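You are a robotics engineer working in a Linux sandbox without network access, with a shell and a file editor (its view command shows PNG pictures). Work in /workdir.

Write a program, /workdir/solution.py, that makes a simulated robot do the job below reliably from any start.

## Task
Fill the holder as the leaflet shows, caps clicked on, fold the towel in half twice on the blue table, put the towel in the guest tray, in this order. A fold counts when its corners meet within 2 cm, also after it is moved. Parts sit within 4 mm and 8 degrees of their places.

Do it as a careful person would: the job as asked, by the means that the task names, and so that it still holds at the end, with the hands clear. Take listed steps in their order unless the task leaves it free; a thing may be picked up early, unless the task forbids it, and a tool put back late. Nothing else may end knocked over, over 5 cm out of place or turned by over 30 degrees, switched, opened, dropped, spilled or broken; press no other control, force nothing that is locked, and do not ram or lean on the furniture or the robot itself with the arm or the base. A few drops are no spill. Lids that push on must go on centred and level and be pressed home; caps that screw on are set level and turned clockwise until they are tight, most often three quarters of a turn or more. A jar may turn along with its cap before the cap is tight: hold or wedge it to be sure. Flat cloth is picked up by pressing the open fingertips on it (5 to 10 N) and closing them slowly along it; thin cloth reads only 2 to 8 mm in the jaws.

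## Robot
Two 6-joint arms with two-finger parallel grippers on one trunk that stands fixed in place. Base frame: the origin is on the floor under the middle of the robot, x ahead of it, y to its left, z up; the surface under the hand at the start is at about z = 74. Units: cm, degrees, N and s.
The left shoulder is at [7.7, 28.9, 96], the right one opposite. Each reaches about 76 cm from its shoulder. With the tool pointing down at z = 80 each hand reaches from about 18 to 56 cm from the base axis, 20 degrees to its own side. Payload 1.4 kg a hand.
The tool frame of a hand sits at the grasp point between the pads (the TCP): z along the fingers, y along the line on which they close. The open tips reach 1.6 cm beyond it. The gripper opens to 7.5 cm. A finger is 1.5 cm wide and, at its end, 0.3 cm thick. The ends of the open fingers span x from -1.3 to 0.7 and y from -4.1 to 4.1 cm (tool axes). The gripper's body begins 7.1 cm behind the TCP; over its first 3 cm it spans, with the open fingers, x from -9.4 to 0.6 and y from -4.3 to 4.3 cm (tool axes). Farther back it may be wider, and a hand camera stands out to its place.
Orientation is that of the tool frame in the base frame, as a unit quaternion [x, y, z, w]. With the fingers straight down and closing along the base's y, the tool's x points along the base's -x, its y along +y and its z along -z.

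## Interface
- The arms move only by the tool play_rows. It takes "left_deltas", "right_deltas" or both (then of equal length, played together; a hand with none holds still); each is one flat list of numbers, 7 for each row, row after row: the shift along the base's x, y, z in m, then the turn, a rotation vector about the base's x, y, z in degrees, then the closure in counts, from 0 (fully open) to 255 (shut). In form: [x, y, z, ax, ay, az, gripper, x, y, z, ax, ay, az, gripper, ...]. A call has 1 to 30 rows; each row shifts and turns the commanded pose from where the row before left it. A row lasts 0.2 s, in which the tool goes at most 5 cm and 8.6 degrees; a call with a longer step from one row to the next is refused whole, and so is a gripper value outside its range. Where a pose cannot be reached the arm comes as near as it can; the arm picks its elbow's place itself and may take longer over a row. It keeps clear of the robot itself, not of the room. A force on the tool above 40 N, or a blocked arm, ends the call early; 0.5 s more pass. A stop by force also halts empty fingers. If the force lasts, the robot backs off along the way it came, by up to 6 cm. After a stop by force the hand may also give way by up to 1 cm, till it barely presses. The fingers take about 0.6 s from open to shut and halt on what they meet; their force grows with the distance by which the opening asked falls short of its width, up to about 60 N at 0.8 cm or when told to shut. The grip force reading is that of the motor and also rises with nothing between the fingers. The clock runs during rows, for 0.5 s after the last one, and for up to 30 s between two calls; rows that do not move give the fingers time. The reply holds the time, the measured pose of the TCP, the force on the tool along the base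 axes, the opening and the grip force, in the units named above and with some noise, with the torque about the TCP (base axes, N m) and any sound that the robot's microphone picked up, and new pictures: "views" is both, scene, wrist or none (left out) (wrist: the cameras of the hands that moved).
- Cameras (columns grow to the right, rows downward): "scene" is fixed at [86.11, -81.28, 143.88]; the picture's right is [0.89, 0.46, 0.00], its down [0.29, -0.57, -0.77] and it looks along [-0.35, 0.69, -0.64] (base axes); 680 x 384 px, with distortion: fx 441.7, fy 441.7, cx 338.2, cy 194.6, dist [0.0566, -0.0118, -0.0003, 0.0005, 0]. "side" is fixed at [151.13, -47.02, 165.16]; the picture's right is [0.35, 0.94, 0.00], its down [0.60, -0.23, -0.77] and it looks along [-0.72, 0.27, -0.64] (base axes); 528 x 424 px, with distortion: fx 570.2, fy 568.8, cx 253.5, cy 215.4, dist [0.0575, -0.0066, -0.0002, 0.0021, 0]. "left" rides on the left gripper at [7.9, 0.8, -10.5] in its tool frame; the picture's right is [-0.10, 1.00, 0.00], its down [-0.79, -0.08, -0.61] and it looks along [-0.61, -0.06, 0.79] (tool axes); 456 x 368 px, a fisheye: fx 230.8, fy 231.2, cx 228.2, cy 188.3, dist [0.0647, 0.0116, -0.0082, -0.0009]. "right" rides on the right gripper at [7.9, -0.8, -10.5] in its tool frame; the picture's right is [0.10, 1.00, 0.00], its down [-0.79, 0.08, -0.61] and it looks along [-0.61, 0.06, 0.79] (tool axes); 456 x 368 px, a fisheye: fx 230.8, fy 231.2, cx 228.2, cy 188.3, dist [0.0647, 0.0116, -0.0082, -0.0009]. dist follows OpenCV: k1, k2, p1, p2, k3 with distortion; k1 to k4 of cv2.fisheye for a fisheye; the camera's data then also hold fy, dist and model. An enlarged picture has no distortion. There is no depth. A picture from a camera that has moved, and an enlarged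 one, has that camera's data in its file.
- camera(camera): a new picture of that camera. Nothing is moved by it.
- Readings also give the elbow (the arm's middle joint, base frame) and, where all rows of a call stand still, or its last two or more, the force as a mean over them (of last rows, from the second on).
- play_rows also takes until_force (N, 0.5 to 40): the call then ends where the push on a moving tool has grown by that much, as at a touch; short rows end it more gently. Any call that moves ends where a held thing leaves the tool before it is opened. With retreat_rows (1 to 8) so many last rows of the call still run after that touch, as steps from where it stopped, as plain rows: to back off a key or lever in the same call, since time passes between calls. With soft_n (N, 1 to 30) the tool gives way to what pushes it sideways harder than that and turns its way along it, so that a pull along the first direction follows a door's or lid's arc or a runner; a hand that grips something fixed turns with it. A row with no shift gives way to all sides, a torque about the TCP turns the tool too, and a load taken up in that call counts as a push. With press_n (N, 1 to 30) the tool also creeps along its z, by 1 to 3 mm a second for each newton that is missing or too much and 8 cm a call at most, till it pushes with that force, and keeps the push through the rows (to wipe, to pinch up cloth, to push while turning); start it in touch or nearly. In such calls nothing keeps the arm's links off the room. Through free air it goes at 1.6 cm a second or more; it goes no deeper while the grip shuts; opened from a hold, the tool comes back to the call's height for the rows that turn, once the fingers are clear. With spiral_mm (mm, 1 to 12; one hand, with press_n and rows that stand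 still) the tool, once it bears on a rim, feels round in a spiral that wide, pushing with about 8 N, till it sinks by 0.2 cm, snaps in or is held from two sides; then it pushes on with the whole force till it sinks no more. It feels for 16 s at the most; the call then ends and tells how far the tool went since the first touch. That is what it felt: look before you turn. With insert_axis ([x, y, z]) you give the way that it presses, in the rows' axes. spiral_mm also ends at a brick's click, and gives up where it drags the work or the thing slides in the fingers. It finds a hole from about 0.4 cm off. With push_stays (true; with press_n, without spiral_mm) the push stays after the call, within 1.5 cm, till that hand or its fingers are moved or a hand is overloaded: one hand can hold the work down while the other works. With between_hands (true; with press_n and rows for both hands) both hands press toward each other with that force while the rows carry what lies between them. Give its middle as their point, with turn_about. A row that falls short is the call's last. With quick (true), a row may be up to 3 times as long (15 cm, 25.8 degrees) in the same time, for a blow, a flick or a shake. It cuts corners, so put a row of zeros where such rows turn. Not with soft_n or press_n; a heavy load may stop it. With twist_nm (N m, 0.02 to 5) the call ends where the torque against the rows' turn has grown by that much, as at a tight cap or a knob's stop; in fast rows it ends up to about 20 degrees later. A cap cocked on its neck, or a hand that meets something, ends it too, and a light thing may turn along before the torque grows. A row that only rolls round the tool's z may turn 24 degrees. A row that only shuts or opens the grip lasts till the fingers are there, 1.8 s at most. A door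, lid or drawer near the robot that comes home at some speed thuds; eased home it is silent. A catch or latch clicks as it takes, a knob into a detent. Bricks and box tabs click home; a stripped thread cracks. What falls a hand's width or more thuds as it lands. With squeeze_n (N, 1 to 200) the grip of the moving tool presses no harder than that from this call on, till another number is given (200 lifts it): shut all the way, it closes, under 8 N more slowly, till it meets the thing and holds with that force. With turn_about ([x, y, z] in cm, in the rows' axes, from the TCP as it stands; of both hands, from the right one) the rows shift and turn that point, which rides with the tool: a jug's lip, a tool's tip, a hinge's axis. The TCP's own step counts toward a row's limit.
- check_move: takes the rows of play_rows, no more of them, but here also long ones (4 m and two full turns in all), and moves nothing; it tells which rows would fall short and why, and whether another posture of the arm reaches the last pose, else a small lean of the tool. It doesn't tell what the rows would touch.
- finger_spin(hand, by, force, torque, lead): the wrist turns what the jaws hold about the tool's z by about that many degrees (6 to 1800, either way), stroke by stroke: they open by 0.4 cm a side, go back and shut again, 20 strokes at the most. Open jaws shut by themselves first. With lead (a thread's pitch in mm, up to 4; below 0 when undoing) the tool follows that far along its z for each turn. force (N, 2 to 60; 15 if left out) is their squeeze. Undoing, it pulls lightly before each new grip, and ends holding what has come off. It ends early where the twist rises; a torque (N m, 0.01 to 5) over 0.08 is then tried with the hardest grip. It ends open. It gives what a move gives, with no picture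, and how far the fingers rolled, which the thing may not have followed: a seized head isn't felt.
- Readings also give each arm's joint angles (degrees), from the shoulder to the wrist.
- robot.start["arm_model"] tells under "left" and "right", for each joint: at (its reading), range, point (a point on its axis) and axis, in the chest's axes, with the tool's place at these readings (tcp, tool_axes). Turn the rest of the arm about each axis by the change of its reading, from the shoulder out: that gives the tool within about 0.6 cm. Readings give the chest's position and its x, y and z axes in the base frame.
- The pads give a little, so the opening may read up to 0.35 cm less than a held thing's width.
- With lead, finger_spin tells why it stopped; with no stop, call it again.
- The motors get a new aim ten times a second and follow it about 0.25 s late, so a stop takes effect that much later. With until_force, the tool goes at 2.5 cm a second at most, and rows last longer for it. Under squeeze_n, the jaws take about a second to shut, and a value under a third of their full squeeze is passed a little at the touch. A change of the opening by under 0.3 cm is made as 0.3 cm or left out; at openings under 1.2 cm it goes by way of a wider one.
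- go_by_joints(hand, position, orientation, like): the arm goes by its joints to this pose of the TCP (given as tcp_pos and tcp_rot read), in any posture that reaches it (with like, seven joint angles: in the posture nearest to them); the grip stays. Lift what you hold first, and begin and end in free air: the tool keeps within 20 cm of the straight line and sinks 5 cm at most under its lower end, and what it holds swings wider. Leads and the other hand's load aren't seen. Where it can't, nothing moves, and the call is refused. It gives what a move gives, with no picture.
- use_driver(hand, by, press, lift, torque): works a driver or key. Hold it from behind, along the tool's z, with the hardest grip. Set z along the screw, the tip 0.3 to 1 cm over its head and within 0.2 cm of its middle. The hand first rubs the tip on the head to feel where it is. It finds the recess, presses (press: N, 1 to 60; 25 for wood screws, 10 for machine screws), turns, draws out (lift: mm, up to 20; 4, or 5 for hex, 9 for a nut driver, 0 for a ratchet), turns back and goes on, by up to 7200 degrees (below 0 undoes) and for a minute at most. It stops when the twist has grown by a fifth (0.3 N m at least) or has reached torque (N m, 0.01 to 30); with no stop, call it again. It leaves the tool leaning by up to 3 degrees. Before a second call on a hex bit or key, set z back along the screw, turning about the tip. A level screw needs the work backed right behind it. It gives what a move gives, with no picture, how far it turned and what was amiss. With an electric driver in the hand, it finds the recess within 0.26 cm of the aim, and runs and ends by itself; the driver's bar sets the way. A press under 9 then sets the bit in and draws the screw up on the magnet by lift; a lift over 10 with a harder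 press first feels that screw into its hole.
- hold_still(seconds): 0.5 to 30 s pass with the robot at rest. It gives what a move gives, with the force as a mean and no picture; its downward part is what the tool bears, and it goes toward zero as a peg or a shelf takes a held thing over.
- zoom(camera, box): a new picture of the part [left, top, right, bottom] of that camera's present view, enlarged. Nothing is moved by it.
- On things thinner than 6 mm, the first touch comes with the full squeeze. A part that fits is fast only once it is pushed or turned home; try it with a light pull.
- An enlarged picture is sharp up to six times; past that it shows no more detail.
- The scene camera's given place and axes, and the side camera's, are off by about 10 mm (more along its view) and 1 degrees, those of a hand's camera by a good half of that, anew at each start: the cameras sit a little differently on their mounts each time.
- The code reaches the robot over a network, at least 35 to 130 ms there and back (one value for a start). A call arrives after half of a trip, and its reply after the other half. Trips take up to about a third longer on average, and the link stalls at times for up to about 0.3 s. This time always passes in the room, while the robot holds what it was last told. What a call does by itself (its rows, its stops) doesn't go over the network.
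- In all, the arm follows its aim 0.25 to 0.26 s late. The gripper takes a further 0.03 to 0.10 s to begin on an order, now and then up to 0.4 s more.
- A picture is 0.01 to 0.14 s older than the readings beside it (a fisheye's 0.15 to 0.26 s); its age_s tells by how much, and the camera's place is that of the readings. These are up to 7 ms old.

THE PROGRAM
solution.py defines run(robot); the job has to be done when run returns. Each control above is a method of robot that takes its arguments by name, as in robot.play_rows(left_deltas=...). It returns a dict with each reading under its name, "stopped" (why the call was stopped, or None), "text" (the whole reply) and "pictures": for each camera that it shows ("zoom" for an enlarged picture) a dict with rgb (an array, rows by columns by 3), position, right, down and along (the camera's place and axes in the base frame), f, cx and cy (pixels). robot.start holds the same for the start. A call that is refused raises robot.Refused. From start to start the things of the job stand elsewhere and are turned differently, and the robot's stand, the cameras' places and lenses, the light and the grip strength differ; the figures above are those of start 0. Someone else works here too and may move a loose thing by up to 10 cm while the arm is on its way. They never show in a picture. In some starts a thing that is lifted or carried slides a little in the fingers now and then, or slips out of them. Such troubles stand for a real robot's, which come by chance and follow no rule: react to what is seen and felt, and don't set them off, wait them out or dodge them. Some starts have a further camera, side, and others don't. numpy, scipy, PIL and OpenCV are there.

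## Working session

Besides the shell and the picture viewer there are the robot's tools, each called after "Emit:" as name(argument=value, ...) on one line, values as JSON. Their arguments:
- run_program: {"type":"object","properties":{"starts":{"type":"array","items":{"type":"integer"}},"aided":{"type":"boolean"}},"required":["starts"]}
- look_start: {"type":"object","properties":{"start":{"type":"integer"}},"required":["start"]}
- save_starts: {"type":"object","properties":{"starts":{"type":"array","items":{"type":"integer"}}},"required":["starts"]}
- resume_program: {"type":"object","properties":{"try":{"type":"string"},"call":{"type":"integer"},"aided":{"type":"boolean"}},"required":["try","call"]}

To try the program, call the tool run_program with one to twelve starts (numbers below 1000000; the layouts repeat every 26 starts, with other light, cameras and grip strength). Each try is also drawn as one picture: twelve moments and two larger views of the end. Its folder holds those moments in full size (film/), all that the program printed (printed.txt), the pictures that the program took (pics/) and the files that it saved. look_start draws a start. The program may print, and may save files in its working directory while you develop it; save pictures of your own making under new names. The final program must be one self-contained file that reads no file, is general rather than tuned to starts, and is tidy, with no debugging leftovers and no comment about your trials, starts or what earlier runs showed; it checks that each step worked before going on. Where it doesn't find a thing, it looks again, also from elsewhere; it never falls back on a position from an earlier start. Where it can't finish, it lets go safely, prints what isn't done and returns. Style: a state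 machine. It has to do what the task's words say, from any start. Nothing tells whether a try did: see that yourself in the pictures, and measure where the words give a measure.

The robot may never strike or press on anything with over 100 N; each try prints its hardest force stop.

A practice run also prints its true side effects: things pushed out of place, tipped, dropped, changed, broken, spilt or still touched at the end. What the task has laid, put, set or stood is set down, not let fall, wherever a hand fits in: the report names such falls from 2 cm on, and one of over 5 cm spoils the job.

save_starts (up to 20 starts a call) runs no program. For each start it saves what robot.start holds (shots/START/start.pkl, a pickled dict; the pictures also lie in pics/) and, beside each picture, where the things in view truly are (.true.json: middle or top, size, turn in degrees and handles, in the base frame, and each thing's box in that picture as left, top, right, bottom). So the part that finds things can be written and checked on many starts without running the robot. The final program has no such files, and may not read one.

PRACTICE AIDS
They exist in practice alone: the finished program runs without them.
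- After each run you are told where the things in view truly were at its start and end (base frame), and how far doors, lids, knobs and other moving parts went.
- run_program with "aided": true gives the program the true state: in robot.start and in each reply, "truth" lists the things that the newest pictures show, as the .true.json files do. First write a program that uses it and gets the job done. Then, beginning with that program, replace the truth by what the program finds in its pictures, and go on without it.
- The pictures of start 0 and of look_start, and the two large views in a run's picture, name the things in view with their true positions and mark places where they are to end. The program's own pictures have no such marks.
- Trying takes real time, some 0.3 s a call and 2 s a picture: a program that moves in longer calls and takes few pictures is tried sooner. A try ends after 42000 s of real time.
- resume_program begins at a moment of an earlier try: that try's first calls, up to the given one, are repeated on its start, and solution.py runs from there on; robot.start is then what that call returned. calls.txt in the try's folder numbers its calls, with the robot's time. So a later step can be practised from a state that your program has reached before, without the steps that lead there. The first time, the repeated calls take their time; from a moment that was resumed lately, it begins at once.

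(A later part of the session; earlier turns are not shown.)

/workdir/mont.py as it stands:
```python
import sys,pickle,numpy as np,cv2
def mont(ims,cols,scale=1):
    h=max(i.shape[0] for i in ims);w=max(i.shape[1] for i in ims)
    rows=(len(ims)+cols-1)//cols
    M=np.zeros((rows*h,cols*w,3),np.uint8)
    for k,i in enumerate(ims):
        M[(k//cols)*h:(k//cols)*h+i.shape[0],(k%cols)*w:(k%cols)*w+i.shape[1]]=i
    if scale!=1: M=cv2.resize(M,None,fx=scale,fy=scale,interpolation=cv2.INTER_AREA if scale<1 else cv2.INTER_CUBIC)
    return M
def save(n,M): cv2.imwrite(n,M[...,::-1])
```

```bash
cd /workdir && cat src/b_vision.py
```

```text
# ---------------------------------------------------------------------------------------------
# Pictures
# ---------------------------------------------------------------------------------------------

GREEN, ORANGE, BLUE, PINK, PURPLE, WHITE, TABLE, YELLOW, BROWN, OTHER, DARK, UNSEEN = range(12)
BOTTLES = (GREEN, ORANGE, BLUE, PINK, PURPLE)
CAP = WHITE
NAMES = ('shampoo', 'hair oil', 'body wash', 'lotion', 'talc', 'cap')

# Each colour is a segment in the plane of log(R/G) and log(B/G), counted from the table's blue.
PALETTE = ((GREEN, (-0.20, -0.50), (-0.65, -0.68)), (GREEN, (-0.25, -0.35), (-0.55, -0.60)),
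           (ORANGE, (0.66, -0.80), (0.85, -1.45)), (BLUE, (-0.33, 0.20), (-0.65, 0.33)),
           (PINK, (0.60, -0.04), (0.85, 0.05)), (PURPLE, (0.45, 0.27), (0.62, 0.46)),
           (WHITE, (0.19, -0.20), (0.27, -0.33)), (TABLE, (-0.06, 0.03), (0.04, -0.04)),
           (YELLOW, (0.39, -0.75), (0.50, -1.60)), (BROWN, (0.52, -0.36), (0.58, -0.66)),
           (OTHER, (0.30, -0.48), (0.34, -0.56)))
RING_COLOURS = ((GREEN, TABLE), (ORANGE, BROWN), (BLUE, TABLE), (PINK, PURPLE), (PURPLE, PINK, TABLE))

# Round things as (radius, height) from their foot.
BODY = ((1.45, 0.0), (1.6, 0.2), (1.6, 5.6), (1.28, 6.2))
NECK = ((0.72, 6.2), (0.72, 7.0), (0.57, 7.2))
SHAKER = ((1.45, 0.0), (1.6, 0.2), (1.6, 6.2), (1.5, 6.6))
LID = ((1.25, 0.0), (1.25, 1.55), (1.1, 1.7))
RING = ((2.2, 0.0),)
CIRCLE = level(np.arange(0.0, 360.0, 10.0))


def colour_table():
    chroma = grid(*[(np.arange(256) - 128) / 64] * 2)
    distance = np.full((len(chroma), DARK), 9.0)
    for colour, start, end in PALETTE:
        along = np.subtract(end, start)
        share = np.clip((chroma - start) @ along / (along @ along), 0, 1)
        distance[:, colour] = np.minimum(distance[:, colour], norm(chroma - start - share[:, None] * along))
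    return distance.argmin(1).astype(np.uint8).reshape(256, 256)


COLOUR_TABLE = colour_table()


class View:
    """A picture with its lens, its camera's pose and a colour label for each pixel."""

    def __init__(self, picture, blue=None):
        u, _, vt = np.linalg.svd(np.c_[picture['right'], picture['down'], picture['along']])
        self.given = shift(picture['position'])
        self.given[:3, :3] = u @ vt
        self.pose = self.given
        self.focal = np.array([picture['f'], picture.get('fy', picture['f'])], float)
        self.centre = np.array([picture['cx'], picture['cy']], float)
        self.fisheye = picture.get('model') == 'fisheye'
        self.k = np.zeros(5) if picture.get('dist') is None else np.array(picture['dist'], float)
        self.image = cv2.GaussianBlur(picture['rgb'].astype(np.float32), (0, 0), 0.7)
        self.size = np.array(self.image.shape[1::-1])
        logs, light = np.log(self.image + 4), self.image.max(-1)
        chroma = logs[..., ::2] - logs[..., 1:2]
        self.blue = self.table_blue(chroma[::3, ::3].reshape(-1, 2), light[::3, ::3].ravel(), blue)
        index = np.clip((chroma - self.blue[:2]) * 64 + 128.5, 0, 255).astype(np.uint8)
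        self.labels = COLOUR_TABLE[index[..., 0], index[..., 1]]
        dull = np.isin(self.labels, (WHITE, OTHER))
        dark = (light < self.blue[2] * np.where(dull, 0.62, 0.22)).astype(np.uint8)
        thick = cv2.morphologyEx(dark, cv2.MORPH_OPEN, np.ones((4, 4), np.uint8)) & dark
        if self.fisheye:
            # A small dark patch on its own is the shaded side of something white, not a part of the robot.
            _, patches, stats, _ = cv2.connectedComponentsWithStats(dark)
            small = (stats[:, 4] < 1000) & (np.bincount(patches.ravel(), thick.ravel()) > 0)
            dark[small[patches] & (self.labels == WHITE) & (light > 0.2 * self.blue[2])] = 0
        self.labels[dark > 0] = OTHER
        self.labels[thick & dark > 0] = DARK

    @staticmethod
    def table_blue(chroma, light, known):
        """Chroma and brightness of the table in this picture: the reference for all colours."""
        guess = np.array([-0.21, 0.18, 105.0]) if known is None else known
        near = (norm(chroma - guess[:2]) < (0.2 if known is None else 0.06)) & (light > 40)
        if near.mean() < (0.03 if known is None else 0.08):
            return guess
        for _ in range(5):
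            middle = np.median(chroma[near], 0)
            near = (norm(chroma - middle) < 0.09) & (light > 40)
        return np.r_[middle, np.median(light[near])]

    @property
    def eye(self):
        return self.pose[:3, 3]

    def scale(self, point):
        """Pixels to the cm at that point."""
        return self.focal[0] / norm(point - self.eye)

    def project(self, points):
        local = (np.asarray(points, float) - self.eye) @ self.pose[:3, :3]
        k, side = self.k, local[..., :2]
        if self.fisheye:
            radius = norm(side) + 1e-9
            angle = np.minimum(np.arctan2(radius, local[..., 2]), 1.5)
            xy = side * (angle * np.polyval(np.r_[k[::-1], 1], angle ** 2) / radius)[..., None]
        else:
            xy = self.distort(np.clip(side / np.maximum(local[..., 2:], 1e-3), -9, 9))
        return xy * self.focal + self.centre

    def distort(self, xy):
        k, square = self.k, np.minimum((xy ** 2).sum(-1, keepdims=True), 2)
        radial = 1 + square * (k[0] + square * (k[1] + square * k[4]))
        return xy * (radial + 2 * (xy @ k[[3, 2]])[..., None]) + square * k[[3, 2]]

    def bearing(self, pixels):
        """Unit vectors in the camera's own axes."""
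        seen = (np.asarray(pixels, float) - self.centre) / self.focal
        if self.fisheye:
            radius = angle = norm(seen)[..., None] + 1e-9
            for _ in range(8):
                angle = radius / np.polyval(np.r_[self.k[::-1], 1], angle ** 2)
            return np.concatenate([seen / radius * np.sin(angle), np.cos(angle)], -1)
        xy = seen
        for _ in range(6):
            xy = xy + seen - self.distort(xy)
        return unit(np.concatenate([xy, np.ones_like(xy[..., :1])], -1))

    def ray(self, pixels):
        return self.bearing(pixels) @ self.pose[:3, :3].T

    def on_plane(self, pixels, z):
        ray = self.ray(pixels)
        return self.eye + ray * (z - self.eye[2]) / ray[..., 2:]

    @staticmethod
    def sample(image, pixels, fill=0, blend=cv2.INTER_LINEAR):
        flat = np.asarray(pixels, np.float32).reshape(-1, 2)
        rows = np.resize(flat, (len(flat) // 512 + 1, 512, 2))
        values = cv2.remap(image, rows, None, blend, borderMode=cv2.BORDER_CONSTANT, borderValue=(fill,) * 3)
        return values.reshape(-1, *image.shape[2:])[:len(flat)].reshape(np.shape(pixels)[:-1] + image.shape[2:])

    def label(self, pixels):
        return self.sample(self.labels, pixels, UNSEEN, cv2.INTER_NEAREST)

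    def label_at(self, points):
        return self.label(self.project(points))

    def hull(self, points):
        return cv2.convexHull(self.project(points).astype(np.float32))[:, 0]


def solid(profile):
    return np.concatenate([CIRCLE * radius + height * UP for radius, height in profile])


def shape_of(kind):
    """Parts of a thing, each as profile, colours and the height under which it is ignored."""
    if kind == CAP:
        return [(LID, (WHITE,), -1)]
    if kind == PURPLE:
        return [(SHAKER, (PURPLE, WHITE), -1)]
    return [(BODY, (kind, WHITE) + (BROWN,) * (kind == ORANGE), -1), (NECK, (WHITE,), -1)]


def middle_of(kind):
    return UP * (0.85 if kind == CAP else 3.3)


def width_of(kind):
    return 2.5 if kind == CAP else 3.2


def resting(kind, foot, heading=0.0, attitude=0.0):
    """The pose of a thing over this point, tipped toward the heading by the attitude (0: it stands)."""
    middle, angle = middle_of(kind), np.radians(attitude)
    height = middle[2] * abs(np.cos(angle)) + width_of(kind) / 2 * abs(np.sin(angle))
    return raised(shift(foot), height) @ turn(2, heading) @ turn(1, attitude) @ shift(-middle)


def hulls_of(view, shape, pose):
    return [view.hull(carry(pose, solid(profile))) for profile, _, _ in shape]


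def inside(polygon, pixels, margin=0.0):
    """Which pixels lie in a convex polygon that has been grown by the margin."""
    sides = np.roll(polygon, -1, 0) - polygon
    outward = unit(np.c_[sides[:, 1], -sides[:, 0]])
    return ((pixels[:, None] - polygon) * outward).sum(-1).max(1) < margin


def silhouette(view, profile, pose, count):
    """Evenly spread points on a part's outline, in its own axes, and their normals in the picture."""
    points = solid(profile)
    pixels = view.project(carry(pose, points))
    start = cv2.convexHull(pixels.astype(np.float32), returnPoints=False)[:, 0]
    end = np.roll(start, -1)
    sides = pixels[end] - pixels[start]
    way = np.r_[0, np.cumsum(norm(sides) + 1e-9)]
    steps = (np.arange(count) + 0.5) / count * way[-1]
    k = np.searchsorted(way, steps) - 1
    share = ((steps - way[k]) / (way[k + 1] - way[k]))[:, None]
    return points[start[k]] * (1 - share) + points[end[k]] * share, unit(np.c_[sides[k, 1], -sides[k, 0]])


def find_edges(view, pixels, normals, reach, colours):
    """How far along each normal the given colours end, and how clear that edge is (0 to 1)."""
    step = max(0.5, reach / 14)
    width = max(2, round(2.5 / step))
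    count = int(reach / step) + width + 3
    way = np.arange(-count, count + 1) * step
    lines = pixels[:, None] + normals[:, None] * way[:, None]
    labels = view.label(lines)
    kernel = np.r_[np.ones(width), 0, -np.ones(width)] / width
    drop, plain = (ndimage.correlate1d(np.isin(labels, some).astype(float), kernel, axis=1, mode='nearest')
                   * (abs(way) <= reach) for some in (colours, colours[:1]))
    drop = np.where(drop.max(1, keepdims=True) > 0.7, drop, np.maximum(drop, plain))
    hidden = ndimage.correlate1d((labels >= DARK).astype(float), np.maximum(-kernel, 0), axis=1, mode='nearest')
    best = (drop * (1 - 0.4 * (way / reach) ** 2)).argmax(1)
    slope = norm(np.gradient(view.sample(view.image, lines), axis=1))
    offset = way[best]
    for _ in range(3):
        weight = slope ** 2 * np.exp(-0.5 * ((way - offset[:, None]) / max(1.5, step * 1.2)) ** 2) + 1e-9
        offset = weight @ way / weight.sum(1)
    row = np.arange(len(pixels))
    return offset, np.clip((drop[row, best] - 0.4) / 0.4, 0, 1) * (hidden[row, best] < 0.6)


def trace(view, shape, pose, reach, covers):
    """A thing's visible outline: its points, their normals, the measured pixels and their weights."""
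    hulls, found = hulls_of(view, shape, pose), []
    for index, (profile, colours, floor) in enumerate(shape):
        points, normals = silhouette(view, profile, pose, 24 if index else 48)
        pixels = view.project(carry(pose, points))
        keep = points[:, 2] > floor
        for hull in list(covers) + hulls[index + 1:]:
            keep &= ~inside(hull, pixels, 1.5)
        if keep.any():
            offset, weight = find_edges(view, pixels[keep], normals[keep], reach, colours)
            found.append((points[keep], normals[keep], pixels[keep] + normals[keep] * offset[:, None], weight))
    return [np.concatenate(column) for column in zip(*found)]


def fit_outline(view, shape, pose, freedom, reach, covers=()):
    """Moves a thing within the given freedoms (steps of one sigma) till its outline fits the picture.

    Gives the pose, the share of the outline that fits, and the sum of the normals' outer products.
    """
    freedom = np.asarray(freedom, float)
    scale = view.scale(place(pose))
    amounts, nudges = np.zeros(len(freedom)), np.eye(len(freedom)) * 1e-3
    for pixels_off in (max(reach * scale, 3), max(reach * scale / 2.5, 2.5), max(0.12 * scale, 2)):
        outline = trace(view, shape, stepped(pose, amounts @ freedom), pixels_off, covers)
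        if not outline or outline[3].sum() < 4:
            return pose, 0.0, np.zeros((2, 2))
        points, normals, measured, clear = outline
        misses = [((view.project(carry(stepped(pose, (amounts + nudge) @ freedom), points)) - measured)
                   * normals).sum(1) for nudge in np.vstack([0 * amounts, nudges])]
        slopes, change = (np.array(misses[1:]) - misses[0]).T / 1e-3, 0 * amounts
        for widen in (3, 2, 1, 1, 1, 1):
            miss = misses[0] + slopes @ change
            weight = clear / (1 + (miss / (widen * max(pixels_off / 3, 0.8))) ** 2) ** 2
            normal = slopes.T @ (slopes * weight[:, None]) + np.eye(len(amounts))
            change = -np.linalg.solve(normal, amounts + slopes.T @ (weight * misses[0]))
        amounts = amounts + change
    good = clear * (abs(misses[0] + slopes @ change) < max(1.1, 0.09 * scale))
    return stepped(pose, amounts @ freedom), good.sum() / max(len(good), 24), (normals * good[:, None]).T @ normals


def spot(view, shape, pose, reach, covers=()):
    """Fits an outline by sliding it across the line of sight; a thing that lies is turned as well."""
    sight = unit(place(pose) - view.eye)
    across = unit(np.cross(sight, view.pose[:3, 1]))
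    freedom = np.c_[5 * np.array([across, np.cross(sight, across)]), np.zeros((2, 3))]
    if abs(pose[2, 2]) < 0.5:
        freedom = np.r_[freedom, [[0, 0, 0, 0, 0, 15]]]
    return fit_outline(view, shape, pose, freedom, reach, covers)


def end_vote(view, kind, pose):
    """Looks at the end that faces the camera: 1 if it suits this pose, -1 if it is the other end, else 0.

    The foot of a cap shows its dark bore, the top of the shaker its six holes.
    """
    top = (view.eye - place(pose)) @ pose[:3, 2] > 0
    centre = middle_of(kind) * 2 * top
    sight = view.eye - carry(pose, centre)
    sharpness = unit(sight) @ pose[:3, 2] * (1 if top else -1) * view.focal[0] / norm(sight)
    pixels = view.project(carry(pose, CIRCLE * np.array([0.4, 0.68, 0.8, 1.05])[:, None, None] + centre))
    if kind not in (CAP, PURPLE) or sharpness < (4 if kind == CAP else 6) or np.mean(view.label(pixels[3]) == kind) < 0.9:
        return 0
    light = np.log(view.sample(view.image, pixels).sum(-1) + 9)
    if kind == CAP:
        bore = np.median(light[3]) - np.median(light[0])
        marked = int(bore > 0.28) - int(abs(bore) < 0.1)
        return -marked if top else marked
    holes = abs(np.fft.rfft(light[1:3])[:, 6]).max() / 18
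    marked = int(holes > 0.035) - int(holes < 0.02)
    return marked if top else -marked


def best_match(view, kind, pose, reach):
    """Slides a thing's mask over the labels near its pose: the best pose and its score."""
    scale = view.scale(place(pose))
    hulls = hulls_of(view, shape_of(kind), pose)
    corners, zoom = np.concatenate(hulls), min(1, 5 / scale)
    rim = max(2, round(0.5 * scale * zoom))
    origin = corners.min(0) - (rim + 1) / zoom
    size = np.ceil((corners.max(0) - origin) * zoom + rim + 2).astype(int)
    if size.max() > 200 or size.min() < 5:
        return pose, -1.0
    masks = [cv2.fillConvexPoly(np.zeros(size[::-1], np.uint8), np.round((hull - origin) * zoom * 16).astype(np.int32),
                                1, shift=4) for hull in hulls]
    whole = np.max(masks, 0)
    inner = cv2.dilate(whole, np.ones((3, 3), np.uint8)) if rim > 2 else whole
    around = cv2.dilate(whole, cv2.getStructuringElement(cv2.MORPH_ELLIPSE, (2 * rim + 1,) * 2)) > inner
    span = int(reach * scale * zoom) + 1
    window = np.stack(np.meshgrid(np.arange(-span, size[0] + span), np.arange(-span, size[1] + span)), -1)
    labels = view.label(window / zoom + origin)

    def cover(mask, values):
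        table = np.array([values.get(colour, 0) for colour in range(UNSEEN + 1)], np.float32)
        return cv2.matchTemplate(table[labels], mask.astype(np.float32), cv2.TM_CCORR) / max(mask.sum(), 1)

    if kind == CAP:
        nearby = {WHITE: 1.2, YELLOW: 0.8, OTHER: 0.6, BROWN: 0.4, DARK: 0.3, UNSEEN: 0.3}
        score = cover(whole, {WHITE: 1}) - cover(around, {**dict.fromkeys(BOTTLES, 0.2), **nearby})
    else:
        body = masks[0] > masks[1] if len(masks) > 1 else whole
        shades = {kind: 1, WHITE: 0.8, DARK: 0.3, OTHER: 0.3, BROWN: 0.9 * (kind == ORANGE)}
        score = (np.minimum(cover(body, {kind: 2.5, BROWN: shades[BROWN]}), cover(body, shades))
                 - cover(around, {kind: 1.2, WHITE: 0.45, OTHER: 0.25, BROWN: 0.4}))
        if len(masks) > 1:
            score -= 0.25 * (1 - cover(masks[1], {WHITE: 1, OTHER: 0.7}))
    row, column = np.unravel_index(score.argmax(), score.shape)
    middle = carry(pose, middle_of(kind))
    moved = view.on_plane(view.project(middle) + np.array([column - span, row - span]) / zoom, middle[2])
    return shift(moved - middle) @ pose, float(score[row, column])


class Sighting:
    """A thing found in a picture, refined from a rough pose with the score of its mask."""

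    def __init__(self, view, kind, pose, score):
        self.kind, self.height = kind, carry(pose, middle_of(kind))[2]
        pose, self.fit, self.spread = spot(view, shape_of(kind), pose, 0.5)
        self.pixel, self.quality = view.project(carry(pose, middle_of(kind))), self.fit * score
        self.heading, self.attitude = (azimuth(pose[:3, 2]), 90) if pose[2, 2] < 0.5 else (0, 0)

    def point(self, view):
        return view.on_plane(self.pixel, self.height)


def detect(view, kind, fallen=False):
    """All things of a kind that stand on the table or, if they may have fallen, lie there."""
    _, _, stats, centres = cv2.connectedComponentsWithStats((view.labels == kind).astype(np.uint8))
    found, reach = [], 1.2 if kind == CAP else 3
    for area, centre in zip(stats[1:, 4], centres[1:]):
        if area < 8 or view.ray(centre)[2] > -0.12:
            continue
        point = view.on_plane(centre, TABLE_Z + middle_of(kind)[2])
        if norm(point[:2] - (25, 0)) > 85 or not 1.5 < area / view.scale(point) ** 2 < (14 if kind == CAP else 70):
            continue
        matches = [best_match(view, kind, shift(at_height(point, TABLE_Z)), reach)]
        if fallen and view.scale(point) * width_of(kind) > (16 if kind == CAP else 12):
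            foot = at_height(view.on_plane(centre, TABLE_Z + width_of(kind) / 2), TABLE_Z)
            lying = [best_match(view, kind, resting(kind, foot, heading, 90), reach) for heading in range(0, 360, 15)]
            matches += sorted(lying, key=lambda match: -match[1])[:4]
        sightings = [Sighting(view, kind, pose, score) for pose, score in matches if score > (0.3 if fallen else 0.42)]
        found += [sighting for sighting in sightings if sighting.fit > 0.4]
    found.sort(key=lambda sighting: sighting.attitude / 900 - sighting.quality)
    apart = 2 if kind == CAP else 4
    return [sighting for index, sighting in enumerate(found)
            if all(norm(sighting.point(view) - better.point(view)) > apart for better in found[:index])]


def match_plan(views, z, template, centre, reach, yaws, cell=0.5):
    """Searches for a flat pattern at height z. Gives x, y, yaw and the score of the best place.

    The template lists groups of points, each with the worth of the colours that may show there.
    """
    margin = int(max(norm(points).max() for points, _ in template) / cell) + 2
    count = 2 * int(reach / cell) + 1
    axis = (np.arange(count + 2 * margin) - margin - count // 2) * cell
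    cells = grid(axis + centre[0], axis + centre[1], [z])
    labels = np.array([view.label_at(cells) for view in views])
    seen = np.maximum((labels < DARK).sum(0), 1)
    maps = []
    for _, values in template:
        table = np.array([values.get(colour, 0) for colour in range(UNSEEN + 1)], np.float32)
        maps.append((table[labels].sum(0) / seen).astype(np.float32).reshape(len(axis), -1))
    best = np.array([0, 0, 0, -np.inf])
    for yaw in yaws:
        score = np.zeros((count, count), np.float32)
        for (points, _), worth in zip(template, maps):
            steps = np.round(points @ turn(2, yaw)[:2, :2].T / cell).astype(int) + margin
            score += sum(worth[i:i + count, j:j + count] for i, j in steps) / len(points)
        score = cv2.GaussianBlur(score, (3, 3), 0.6)
        i, j = np.unravel_index(score.argmax(), score.shape)
        if score[i, j] > best[3]:
            best = np.array([centre[0] + axis[i + margin], centre[1] + axis[j + margin], yaw, score[i, j]])
    return best[:3], best[3]


def fingertip(lights, guess, reach=34, fine=4):
    """The pixel of the very end of a finger: it is what stays dark in all pictures of its camera."""
    left, top = int(guess[0]) - reach, int(guess[1]) - reach
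    patches = np.array([light[top:top + 3 * reach, left:left + 2 * reach] for light in lights])
    brightest, light = (cv2.resize(patch, None, fx=fine, fy=fine, interpolation=cv2.INTER_CUBIC)
                        for patch in (patches.max(0), patches.mean(0)))
    for darkness in (0.85, 0.7, 0.55):
        _, blobs = cv2.connectedComponents((brightest < darkness).astype(np.uint8))
        sizes = np.bincount(blobs[-1], minlength=2)[1:]
        finger = blobs == sizes.argmax() + 1
        row = finger.any(1).argmax()
        if sizes.any() and row >= 5 * fine and finger[row:row + 6 * fine].sum() <= 45 * fine ** 2:
            break
    else:
        return None
    column = int(np.flatnonzero(finger[row]).mean())
    corner = np.array([max(0, column - 7 * fine), row - 4 * fine])
    window = np.s_[corner[1]:row + 7 * fine, corner[0]:column + 7 * fine]
    near = cv2.dilate(finger.astype(np.uint8), np.ones((4 * fine + 1,) * 2, np.uint8))[window] > 0
    light = light[window]
    rows, columns = np.nonzero(near & (light < (np.median(light[~near]) + np.median(light[finger[window]])) / 2))
    end = rows <= rows.min() + 2 * fine
    tip = rows.min() + np.searchsorted(np.cumsum(np.bincount(rows[end] - rows.min())), fine * fine)
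    return (corner + [columns[end].mean() + 0.5, tip + 0.5]) / fine - 0.5 + [left, top]
```

```bash
cd /workdir && ls runs/138_start309 runs/138_start309/pics runs/138_start309/film | head -120; head -50 runs/138_start309/calls.txt | cut -c1-200
```

```text
runs/138_start309:
calls.txt
film
film.png
pics
printed.txt
solution.py

runs/138_start309/film:
00_0s.png
01_6s.png
02_17s.png
03_32s.png
04_50s.png
05_61s.png
06_71s.png
07_81s.png
08_91s.png
09_101s.png
10_114s.png
11_126s.png

runs/138_start309/pics:
000_left.json
000_left.png
000_right.json
000_right.png
000_scene.json
000_scene.png
000_side.json
000_side.png
001_side.json
001_side.png
002_scene.json
002_scene.png
003_left.json
003_left.png
004_right.json
004_right.png
008_right.json
008_right.png
010_right.json
010_right.png
013_right.json
013_right.png
015_right.json
015_right.png
018_right.json
018_right.png
020_right.json
020_right.png
024_left.json
024_left.png
027_left.json
027_left.png
029_left.json
029_left.png
031_left.json
031_left.png
034_left.json
034_left.png
036_left.json
036_left.png
039_left.json
039_left.png
041_left.json
041_left.png
043_left.json
043_left.png
048_left.json
048_left.png
051_left.json
051_left.png
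053_left.json
053_left.png
055_left.json
055_left.png
058_left.json
058_left.png
060_left.json
060_left.png
062_left.json
062_left.png
064_left.json
064_left.png
066_left.json
066_left.png
069_left.json
069_left.png
071_left.json
071_left.png
073_left.json
073_left.png
075_left.json
075_left.png
078_left.json
078_left.png
080_left.json
080_left.png
082_left.json
082_left.png
084_left.json
084_left.png
087_left.json
087_left.png
089_left.json
089_left.png
091_left.json
091_left.png
094_left.json
094_left.png
096_left.json
096_left.png
098_left.json
098_left.png
100_left.json
100_left.png
103_left.json
103_left.png
105_left.json
1 0.2 s camera
2 0.6 s camera
3 1.1 s camera
4 1.5 s camera
5 4.4 s play_rows
6 6.5 s play_rows
7 6.6 s camera
8 8.8 s play_rows
9 9.0 s camera
10 11.5 s play_rows
11 11.7 s camera
12 14.3 s play_rows
13 14.5 s camera
14 16.8 s play_rows
15 16.9 s camera
16 19.7 s play_rows
17 19.8 s camera
18 26.6 s play_rows
19 29.0 s play_rows
20 29.1 s camera
21 32.4 s play_rows
22 32.5 s camera
23 34.5 s play_rows
24 34.6 s camera
25 37.3 s play_rows
26 37.4 s camera
27 41.1 s play_rows
28 41.2 s camera
29 45.4 s play_rows
30 45.5 s camera
31 49.8 s play_rows
32 49.9 s camera
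33 51.8 s play_rows
34 51.9 s camera
35 53.8 s play_rows
36 53.9 s camera
37 55.6 s play_rows
38 57.5 s play_rows
39 58.8 s play_rows
40 58.9 s camera
41 60.6 s play_rows
42 60.7 s camera
43 62.2 s play_rows
44 62.3 s camera
45 64.0 s play_rows
46 64.1 s camera
47 65.6 s play_rows
48 65.7 s camera
49 66.9 s play_rows
50 67.0 s camera
```

View /workdir/runs/138_start309/film.png

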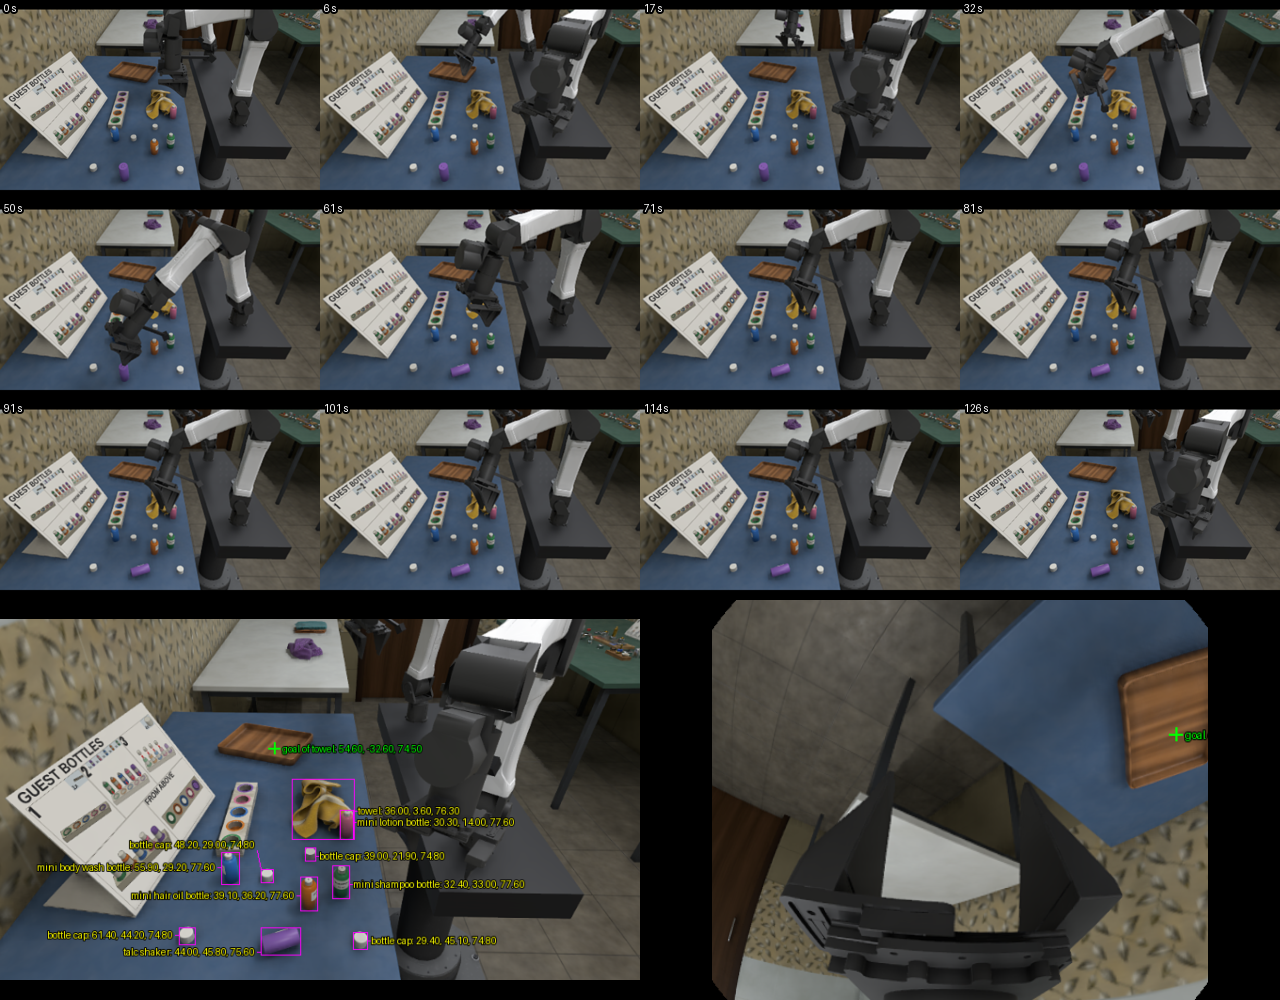

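```bash
cd /workdir && cat vw.py; cat rp.py; cat dev.py; cat build.py; ls runs/138_start309/pics/*.png | wc -l
```

```text
import sys,glob
from mont import *
cols=int(sys.argv[1]); sc=float(sys.argv[2]); f=[x for a in sys.argv[3:] for x in sorted(glob.glob(a))]
ims=[]
for x in f:
    i=cv2.imread(x)[...,::-1].copy(); cv2.putText(i,x.split('/')[-1][:-4],(3,16),0,.55,(255,255,0),2); ims.append(i)
save('v/a.png',mont(ims,cols,sc)); print(len(f))
"""offline replay helpers"""
import pickle,glob,os,sys
import core
from core import *
import lay
np.set_printoptions(precision=2,suppress=True,linewidth=200,legacy='1.25')
class Un(pickle.Unpickler):
    def find_class(self,m,n): return getattr(core,n) if hasattr(core,n) and 'numpy' not in m and m!='builtins' else super().find_class(m,n)
def snap(run,n): return Un(open(f'runs/{run}/snap/{n:03d}.pkl','rb')).load()[0]
def calls(run):
    C=pickle.load(open(f'runs/{run}/calls.pkl','rb'))
    n0=int(open(f'runs/{run}/log.txt').read().split('call ')[1].split()[0])
    return {n0+i+1:c for i,c in enumerate(C)}
def picture(run,C,n):
    (cam,p),=C[n][2]['pictures'].items(); p=dict(p); p['rgb']=cv2.imread(f'runs/{run}/my/{n:03d}_{cam}.png')[...,::-1].copy(); return cam,p
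def start(run):
    f=f'runs/{run}/start.pkl'
    return pickle.load(open(f,'rb')) if os.path.exists(f) else lay.start(int(run.split('start')[1]))
class Fake:
    class Refused(Exception): pass
    def __init__(s,run): s.start=start(run)
def draw(view,pts,col=(255,0,0),img=None,z=2):
    if img is None: img=cv2.resize(np.clip(view.image,0,255).astype(np.uint8),None,fx=z,fy=z,interpolation=cv2.INTER_CUBIC)
    for p in view.project(np.reshape(pts,(-1,3))):
        if np.isfinite(p).all() and abs(p).max()<5000: cv2.circle(img,tuple(np.round((p+.5)*z-.5).astype(int).tolist()),1,col,-1)
    return img
def show(imgs,cols=3,f='v/a.png'):
    h=max(i.shape[0] for i in imgs); w=max(i.shape[1] for i in imgs); rows=-(-len(imgs)//cols)
    M=np.zeros((rows*h,min(cols,len(imgs))*w,3),np.uint8)
    for k,i in enumerate(imgs): M[k//cols*h:k//cols*h+i.shape[0],k%cols*w:k%cols*w+i.shape[1]]=i
    cv2.imwrite(f,M[...,::-1])
COL=np.array([(0,200,0),(255,128,0),(0,0,255),(255,100,170),(150,60,220),(255,255,255),(70,100,140),(230,200,30),(120,70,30),(150,150,150),(0,0,0),(60,0,0)],np.uint8)
def survey_views(run,job,last=30):
    S=start(run); C=calls(run); cal=job.scene.calibration; cnt={}; out=[]
    for cam,p in list(S['pictures'].items())+[picture(run,C,n) for n in C if n<=last and C[n][0]=='camera']:
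        v=View(p,job.scene.blues.get(cam)); v.camera=cam; v.shot=cnt[cam]=cnt.get(cam,-1)+1; cal.aim(v); out.append(v)
    return out
def top(v,c,z,r=24,cell=.2):
    ax=np.arange(-r,r,cell); P=grid(ax+c[0],ax+c[1],[z]).reshape(len(ax),len(ax),3)[::-1,::-1]
    return v.sample(v.image,v.project(P)).astype(np.uint8).copy(),COL[v.label_at(P)]
Job.left=property(lambda j:j.arms[0],lambda j,v:0); Job.right=property(lambda j:j.arms[1],lambda j,v:0)
def _take_in(a,p):
    a.link.picture=lambda c:p
    try: return Arm.look(a)
    finally: del a.link.picture
Arm.take_in=_take_in
# ---- development instrumentation only ----
import pickle as _pk, time as _tm, sys as _sys, os as _os, traceback as _tb, types as _ty, glob as _gl
np.set_printoptions(precision=2,suppress=True,linewidth=200,legacy='1.25')
_LOG=open('log.txt','w'); _T0=_tm.time(); _TR={'all':[],'n0':0}; _CALLS=[]
def L(*a):
    print(*a,file=_LOG); _LOG.flush()
def ncall(): return _TR['n0']+len(_CALLS)
_call=Link.call
def _logged(self,control,**k):
    r=_call(self,control,**k); _CALLS.append((control,k,{a:({c:{x:y for x,y in d.items() if x!='rgb'} for c,d in b.items()} if a=='pictures' else b) for a,b in r.items()}))
    if r.get('truth'): _TR['all']=r['truth']
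    n=ncall(); fn=[f.name for f in _tb.extract_stack()[-9:-1] if f.name not in('play','run','_logged','_logged2','<module>','g','<genexpr>','<listcomp>','work','w_')][-3:]
    if control=='play_rows':
        o={a:b for a,b in k.items() if 'deltas' not in a}; hs=[h for h in HANDS if h+'_deltas' in k]
        extra=[l[:90] for l in r['text'].split('\n') if any(w in l for w in('heard','short'))]
        L(n,'t%.0f'%r['time_s'],'>'.join(fn),len(k[hs[0]+'_deltas'])//7,o or '',*['%s %s F%s gap %s/%s'%(h[0],np.array(r[h+'_tcp_pos']),np.array(r[h+'_wrist_force']),r[h+'_finger_gap'],r[h+'_finger_force']) for h in hs],(r['stopped'] or '')[:75],*extra)
    else: L(n,control,*k.values(),'>'.join(fn))
    for c,p in (r.get('pictures') or {}).items():
        if p.get('rgb') is not None:
            _os.makedirs('my',exist_ok=True); cv2.imwrite('my/%03d_%s.png'%(n,c),p['rgb'][...,::-1])
    return r
Link.call=_logged
def truth(name): return [t for t in _TR['all'] if name in t['name']]
def near(p,d=3.5): return [(t['name'][-12:],t['centre'],t['tilt']) for t in _TR['all'] if 'centre' in t and norm(np.array(t['centre'])-p)<d and 'tilt' in t]
def after(owner,name,note):
    f=getattr(owner,name) if owner else globals()[name]
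    def w_(*a,**k):
        r=f(*a,**k); L('     ',name,*note(r,*a)); return r
    if owner: setattr(owner,name,w_)
    else: globals()[name]=w_
after(Arm,'approach',lambda r,arm,goal,*a:(difference(goal,arm.pose),))
after(None,'check_load',lambda q,arm:(place(arm.grasp),'foot',place(arm.pose@arm.grasp),near(place(arm.pose))))
def _snap(job,state):
    _sys.modules[__name__]=m=_ty.ModuleType(__name__); m.__dict__.update(globals())
    rb,job.link.robot=job.link.robot,None; pics=job.link.readings.pop('pictures',None)
    _os.makedirs('snap',exist_ok=True)
    for h,l in job.scene.calibration.lights.items():
        if len(l)>=12: l[:]=[None]*12
    try: _pk.dump((job,state,ncall()),open('snap/%03d.pkl'%ncall(),'wb'))
    except Exception as e: L('snap failed',repr(e))
    job.link.robot=rb
    if pics is not None: job.link.readings['pictures']=pics
class _Un(_pk.Unpickler):
    def find_class(self,m,n): return globals()[n] if n in globals() and 'numpy' not in m and m!='builtins' else super().find_class(m,n)
def resumed(robot):
    robot.start.setdefault('pictures',{})
    p=[l for l in open('/workdir/resume.txt').read().split() if l.split('/')[0].split('_')[1]==_os.getcwd().split('/')[-1].split('_')[1]][-1]
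    p,_,at=p.partition(':'); job,state,n=_Un(open('/workdir/runs/'+p,'rb')).load(); _TR['n0']=int(at or n)
    job.link.robot=robot; job.link.readings.update(robot.start); _TR['all']=robot.start.get('truth') or []
    fresh=Job(robot); job.troubles=0; job.surveyed=True; job.link.fixed_cameras=[c for c in('side','scene') if c in job.scene.blues]
    for old,new in ((job,fresh),(job.scene,fresh.scene),(job.link,fresh.link),*zip(job.arms,fresh.arms)):
        for k,v in vars(new).items(): old.__dict__.setdefault(k,v)
    for a in job.arms if at else (): a.command,a.closure,a.lag,a.drift=a.read_pose,255*(1-min(a.gap,7.5)/7.5),np.zeros(6),np.eye(4)
    return job,state
def _note(job,name,r):
    w=getattr(job,'way',None)
    if name.startswith('choose') and r=='pick': L('   way',NAMES[w.thing.kind],w.arm.hand,'slant',w.slant,w.pick,w.put,'cost %.1f'%w.cost,'final',w.final,'at',job.scene.foot(w.thing),'to',w.target)
    if name in('survey','search'): L('   things',[(t.kind,job.scene.foot(t)[:2].round(1).tolist(),round(t.support,1)) for t in job.scene.things])
def _wrap(name):
    f=getattr(Job,name)
    def g(self):
        if _tm.time()-_T0>_CAP and name in('spread_out','search'): raise RuntimeError('time cap')
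        L('==',name,'call',ncall(),'real %.0f'%(_tm.time()-_T0)); _snap(self,name)
        try: r=f(self)
        except Trouble as e: L('   TROUBLE',e); raise
        _note(self,name,r); return r
    setattr(Job,name,g)
for _n in getattr(Job,'STATES',('survey','choose_bottle','choose_cap','pick','put')): _wrap(_n)
def main(robot):
    job,state=resumed(robot) if robot.start.get('time_s',1)>0 else (Job(robot),'survey')
    job.work(state)
def run(robot):
    _pk.dump(dict(robot.start),open('start.pkl','wb'))
    try: main(robot)
    except Exception: L(_tb.format_exc()); print(_tb.format_exc().splitlines()[-1])
    finally: _pk.dump(_CALLS,open('calls.pkl','wb'))
for _k,_v in dict(votes=0,checks=0).items(): setattr(Thing,_k,_v)
# towel logging
def TC(): return np.array(_TR.get('towel',{'own_corners':np.zeros((4,3))})['own_corners'])
_logged0=Link.call
def _logged2(self,control,**k):
    r=_logged0(self,control,**k)
    if truth('towel'): _TR['towel']=truth('towel')[0]
    return r
Link.call=_logged2
def tell(tag):
    c=TC(); D=lambda i,j:round(norm((c[i]-c[j])[:2]),1); L('  ##',tag,c.tolist(),'open',_TR.get('towel',{}).get('lies_open'),'d03,12',D(0,3),D(1,2),'01,23',D(0,1),D(2,3),'02,13',D(0,2),D(1,3))
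def which(p):
    d=norm((TC()-p)[:,:2]); return 'c%d:%.1f'%(d.argmin(),d.min())
def local(corner,d=5): 
    c=carry(inverse(corner.pose),TC())*(1,corner.side,1); return {i:x.round(1).tolist() for i,x in enumerate(c) if norm(x[:2])<d}
def draw_towel(job):
    f=job.towel; c=f.middle; k=.16; ax=np.arange(-28,28,k); P=grid(ax+c[0],ax+c[1],[f.cells[0,0,2]]).reshape(len(ax),len(ax),3)[::-1,::-1]
    W=np.array([(v.label_at(P)<DARK)*norm(P-v.eye)**-12*1e20+1e-9 for v in f.views]); I=np.array([v.sample(v.image,v.project(P)) for v in f.views])
    im=((I*W[...,None]).sum(0)/W.sum(0)[...,None]).astype(np.uint8).copy(); px=lambda p:(int((28-p[1]+c[1])/k),int((28-p[0]+c[0])/k))
    for p in f.cells[f.mask&~ndimage.binary_erosion(f.mask)][::2]: cv2.circle(im,px(p),0,(0,255,0))
    for j,p in enumerate(TC()): cv2.circle(im,px(p),3,(255,0,0),-1); cv2.putText(im,str(j),px(p+[.6,-.6,0]),0,.5,(255,0,0),1)
    for t in job.tips if not job.folds else (): cv2.line(im,px(t.corner.point),px(carry(t.corner.pose,[0,-4*t.corner.side,0])),(0,255,255),2) if t.flat else cv2.line(im,px(t.point),px(t.point+4*t.likeness*level(t.outward)),(255,255,255),2)
    cv2.putText(im,'%s:%d %s'%(_os.getcwd().split('start')[-1],ncall(),job.unfoldings[-1:]),(3,340),0,.55,(255,255,0),2); cv2.imwrite('t%03d.png'%ncall(),im[...,::-1])
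_note0=_note
def _note(job,name,r):
    _note0(job,name,r)
    if name=='view_towel':
        f=job.towel; tell('view area %.0f views %d -> %s'%(f.area,len(f.views),r)); draw_towel(job)
        if job.open_side is not None and (job.folds or job.refolds>_TR.get('rf',0)): _TR['rf']=job.refolds; L('  ## box',np.round(f.box(job.open_side)[1:],1),'tray',round(job.scene.within_tray(f.points).min(),1))
        if not job.folds: L('  ## tips',[(which(t.point),round(t.corner.score,2),round(float(t.fill),2),round(t.striped,1)) for t in job.tips])
after(None,'stretch',lambda r,arms:('##',round(r,1),'z',TC()[:,2]))
def keep(name,c,v): _sys.modules[__name__].__dict__.update(globals()); _pk.dump((name,c,v,TC()),open('snap/look%03d.pkl'%ncall(),'wb'))
_look=Arm.look
def _look2(self): _TR['view']=v=_look(self); return v
Arm.look=_look2
after(None,'sight_corner',lambda r,arm,c,n,*a:('##',arm.hand,'score %.2f'%r.score,'moved',difference(c.pose,r.pose)[[0,1,5]].round(1),local(r),keep('sight%d'%n,r,_TR['view']) or ''))
_take_hold=take_hold
def take_hold(*P):
    n=ncall(); _take_hold(*P)
    for p in P:
        arm,h=p.arm,p.corner.hem(p.facing)
        L('      nip_hem ## op',p.grip.opening,arm.hand,'calls',ncall()-n,'gap',arm.gap,arm.reading('finger_force'),'stray',p.stray[:2].round(1),'nip',(carry(inverse(h.pose),nip_of(arm))*(1,h.side,1)).round(1),'tilt',round(np.degrees(np.arcsin(arm.pose[:3,2]@h.pose[:3,0]))),'side',h.side,local(h,8))
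after(None,'release',lambda r,arms,*a:(tell('released') or '',))
_fitted=Corner.fitted
def _fit2(self,views,layers=1,reach=2.5,swing=12):
    r=_fitted(self,views,layers,reach,swing)
    if 'fold_lengthwise' in [f.name for f in _tb.extract_stack()[-3:]]: L('      lower ## score %.2f'%r.score,'moved',difference(self.pose,r.pose)[[0,1,5]].round(1),local(r))
    return r
Corner.fitted=_fit2
_sweep=sweep
def stage(): return next((f.name for f in _tb.extract_stack()[::-1] if f.name in('fold_lengthwise','fold_across','stow','cycle')),None)
def film(arm,c,half):
    for cam in [x for x in ('side','scene') if x in arm.scene.blues and _os.path.exists('/workdir/FILM')][:1]:
        v=_TR[cam]=_TR.get(cam) or View(arm.link.call('camera',camera=cam)['pictures'][cam])
        px=v.project(c); s=half*v.scale(c); box=np.clip(np.r_[px-s,px+s],0,np.r_[v.size,v.size])
        if min(box[2:]-box[:2])>20: cv2.imwrite('o%04d_%s_%s.png'%(ncall(),stage()[-4:],cam[:2]),arm.link.call('zoom',camera=cam,box=[int(b) for b in box])['pictures']['zoom']['rgb'][...,::-1])
def sweep(paths,speed=3.0,held=True):
    arm=next(iter(paths)); st=stage()
    if st and nip_of(arm)[2]<TABLE_Z+3 and held: film(arm,nip_of(arm),11)
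    _sweep(paths,speed,held)
    if st:
        c=np.mean([nip_of(a) for a in paths],0); h=c[2]-TABLE_Z; film(arm,c-h/2*UP,26 if len(paths)>1 else 11+h/3)
def _slim(v): return {k:(x.astype(np.uint8) if k=='image' else x) for k,x in vars(v).items()}
View.__getstate__=_slim
# fold diagnostics
_release=release
def release(arms,opening=3.0,ways_out=None):
    fr=_sys._getframe(1); name,V=fr.f_code.co_name,fr.f_locals
    refs={'fold_lengthwise':lambda:V['seen'],'fold_across':lambda:[V['end']]}.get(name,lambda:[])()
    for arm,c in zip(arms,refs): L('      laid ##',arm.hand,'nip',(carry(inverse(c.pose),nip_of(arm))*(1,c.side,1)).round(1),'lean',round(np.degrees(np.arcsin(-c.side*arm.pose[:3,2]@c.pose[:3,1]))),local(c))
    _release(arms,opening,ways_out)
    for arm,c in zip(arms,refs):
        v=arm.look(); L('      after ##',local(c)); keep(name,c,v)
_START=int(_os.getcwd().split('start')[-1]) if 'start' in _os.getcwd() else 0
_CAP=2700
import glob,sys
src='\n\n\n'.join(open(f).read().strip() for f in sorted(glob.glob('/workdir/src/[a-z]_*.py')))+'\n'
open('/workdir/core.py','w').write(src)
if len(sys.argv)>1:
    extra=''.join('\n'+open('/workdir/'+f).read() for f in sys.argv[1:] if f!='final')
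    open('/workdir/solution.py','w').write(src+extra)
73
```

```bash
cd /workdir && python vw.py 4 0.7 'runs/138_start309/pics/03[4-9]_left.png' 'runs/138_start309/pics/04*_left.png' 'runs/138_start309/pics/05[1-5]_left.png' 'runs/138_start309/pics/06[06]_left.png' 'runs/138_start309/pics/10[0]_left.png'; cat mock2.py; cat x1.py; cat resume.txt | tail -5
```

```text
12
import sys; src=open('/workdir/mock.py').read().replace("G['run'](R())",'''
G['keep']=lambda *a:None; G['_TR']['view']=None; G['look_at_tray']=lambda a:None; G['fixed_views']=lambda *a:[]; G['Scene'].tray_moved=lambda *a:False
job,state=G['resumed'](R()); job.link.readings['left_finger_force']=job.link.readings['right_finger_force']=30
site,side=job.fold_site=G['folding_site'](job.arms); print(job.fold_lengthwise())
job.ends=G['Corner'].pair(site)[::side]; print(job.fold_across())
G['TC']=lambda:np.tile(job.ends[1].point,(4,1)); G['Job'].look_at_towel=lambda s:s.towel
print(job.stow()); print(job.finish()); job.tips=job.towel.tips(); print(job.spread_out())
'''); exec(src)
def main(robot):
    job,state=resumed(robot); job.fold_site=None
    job.work('view_towel')
058_start107/snap/396.pkl
080_start218/snap/359.pkl:380
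080_start222/snap/333.pkl:333
093_start258/snap/446.pkl:446
114_start276/snap/902.pkl:902
```

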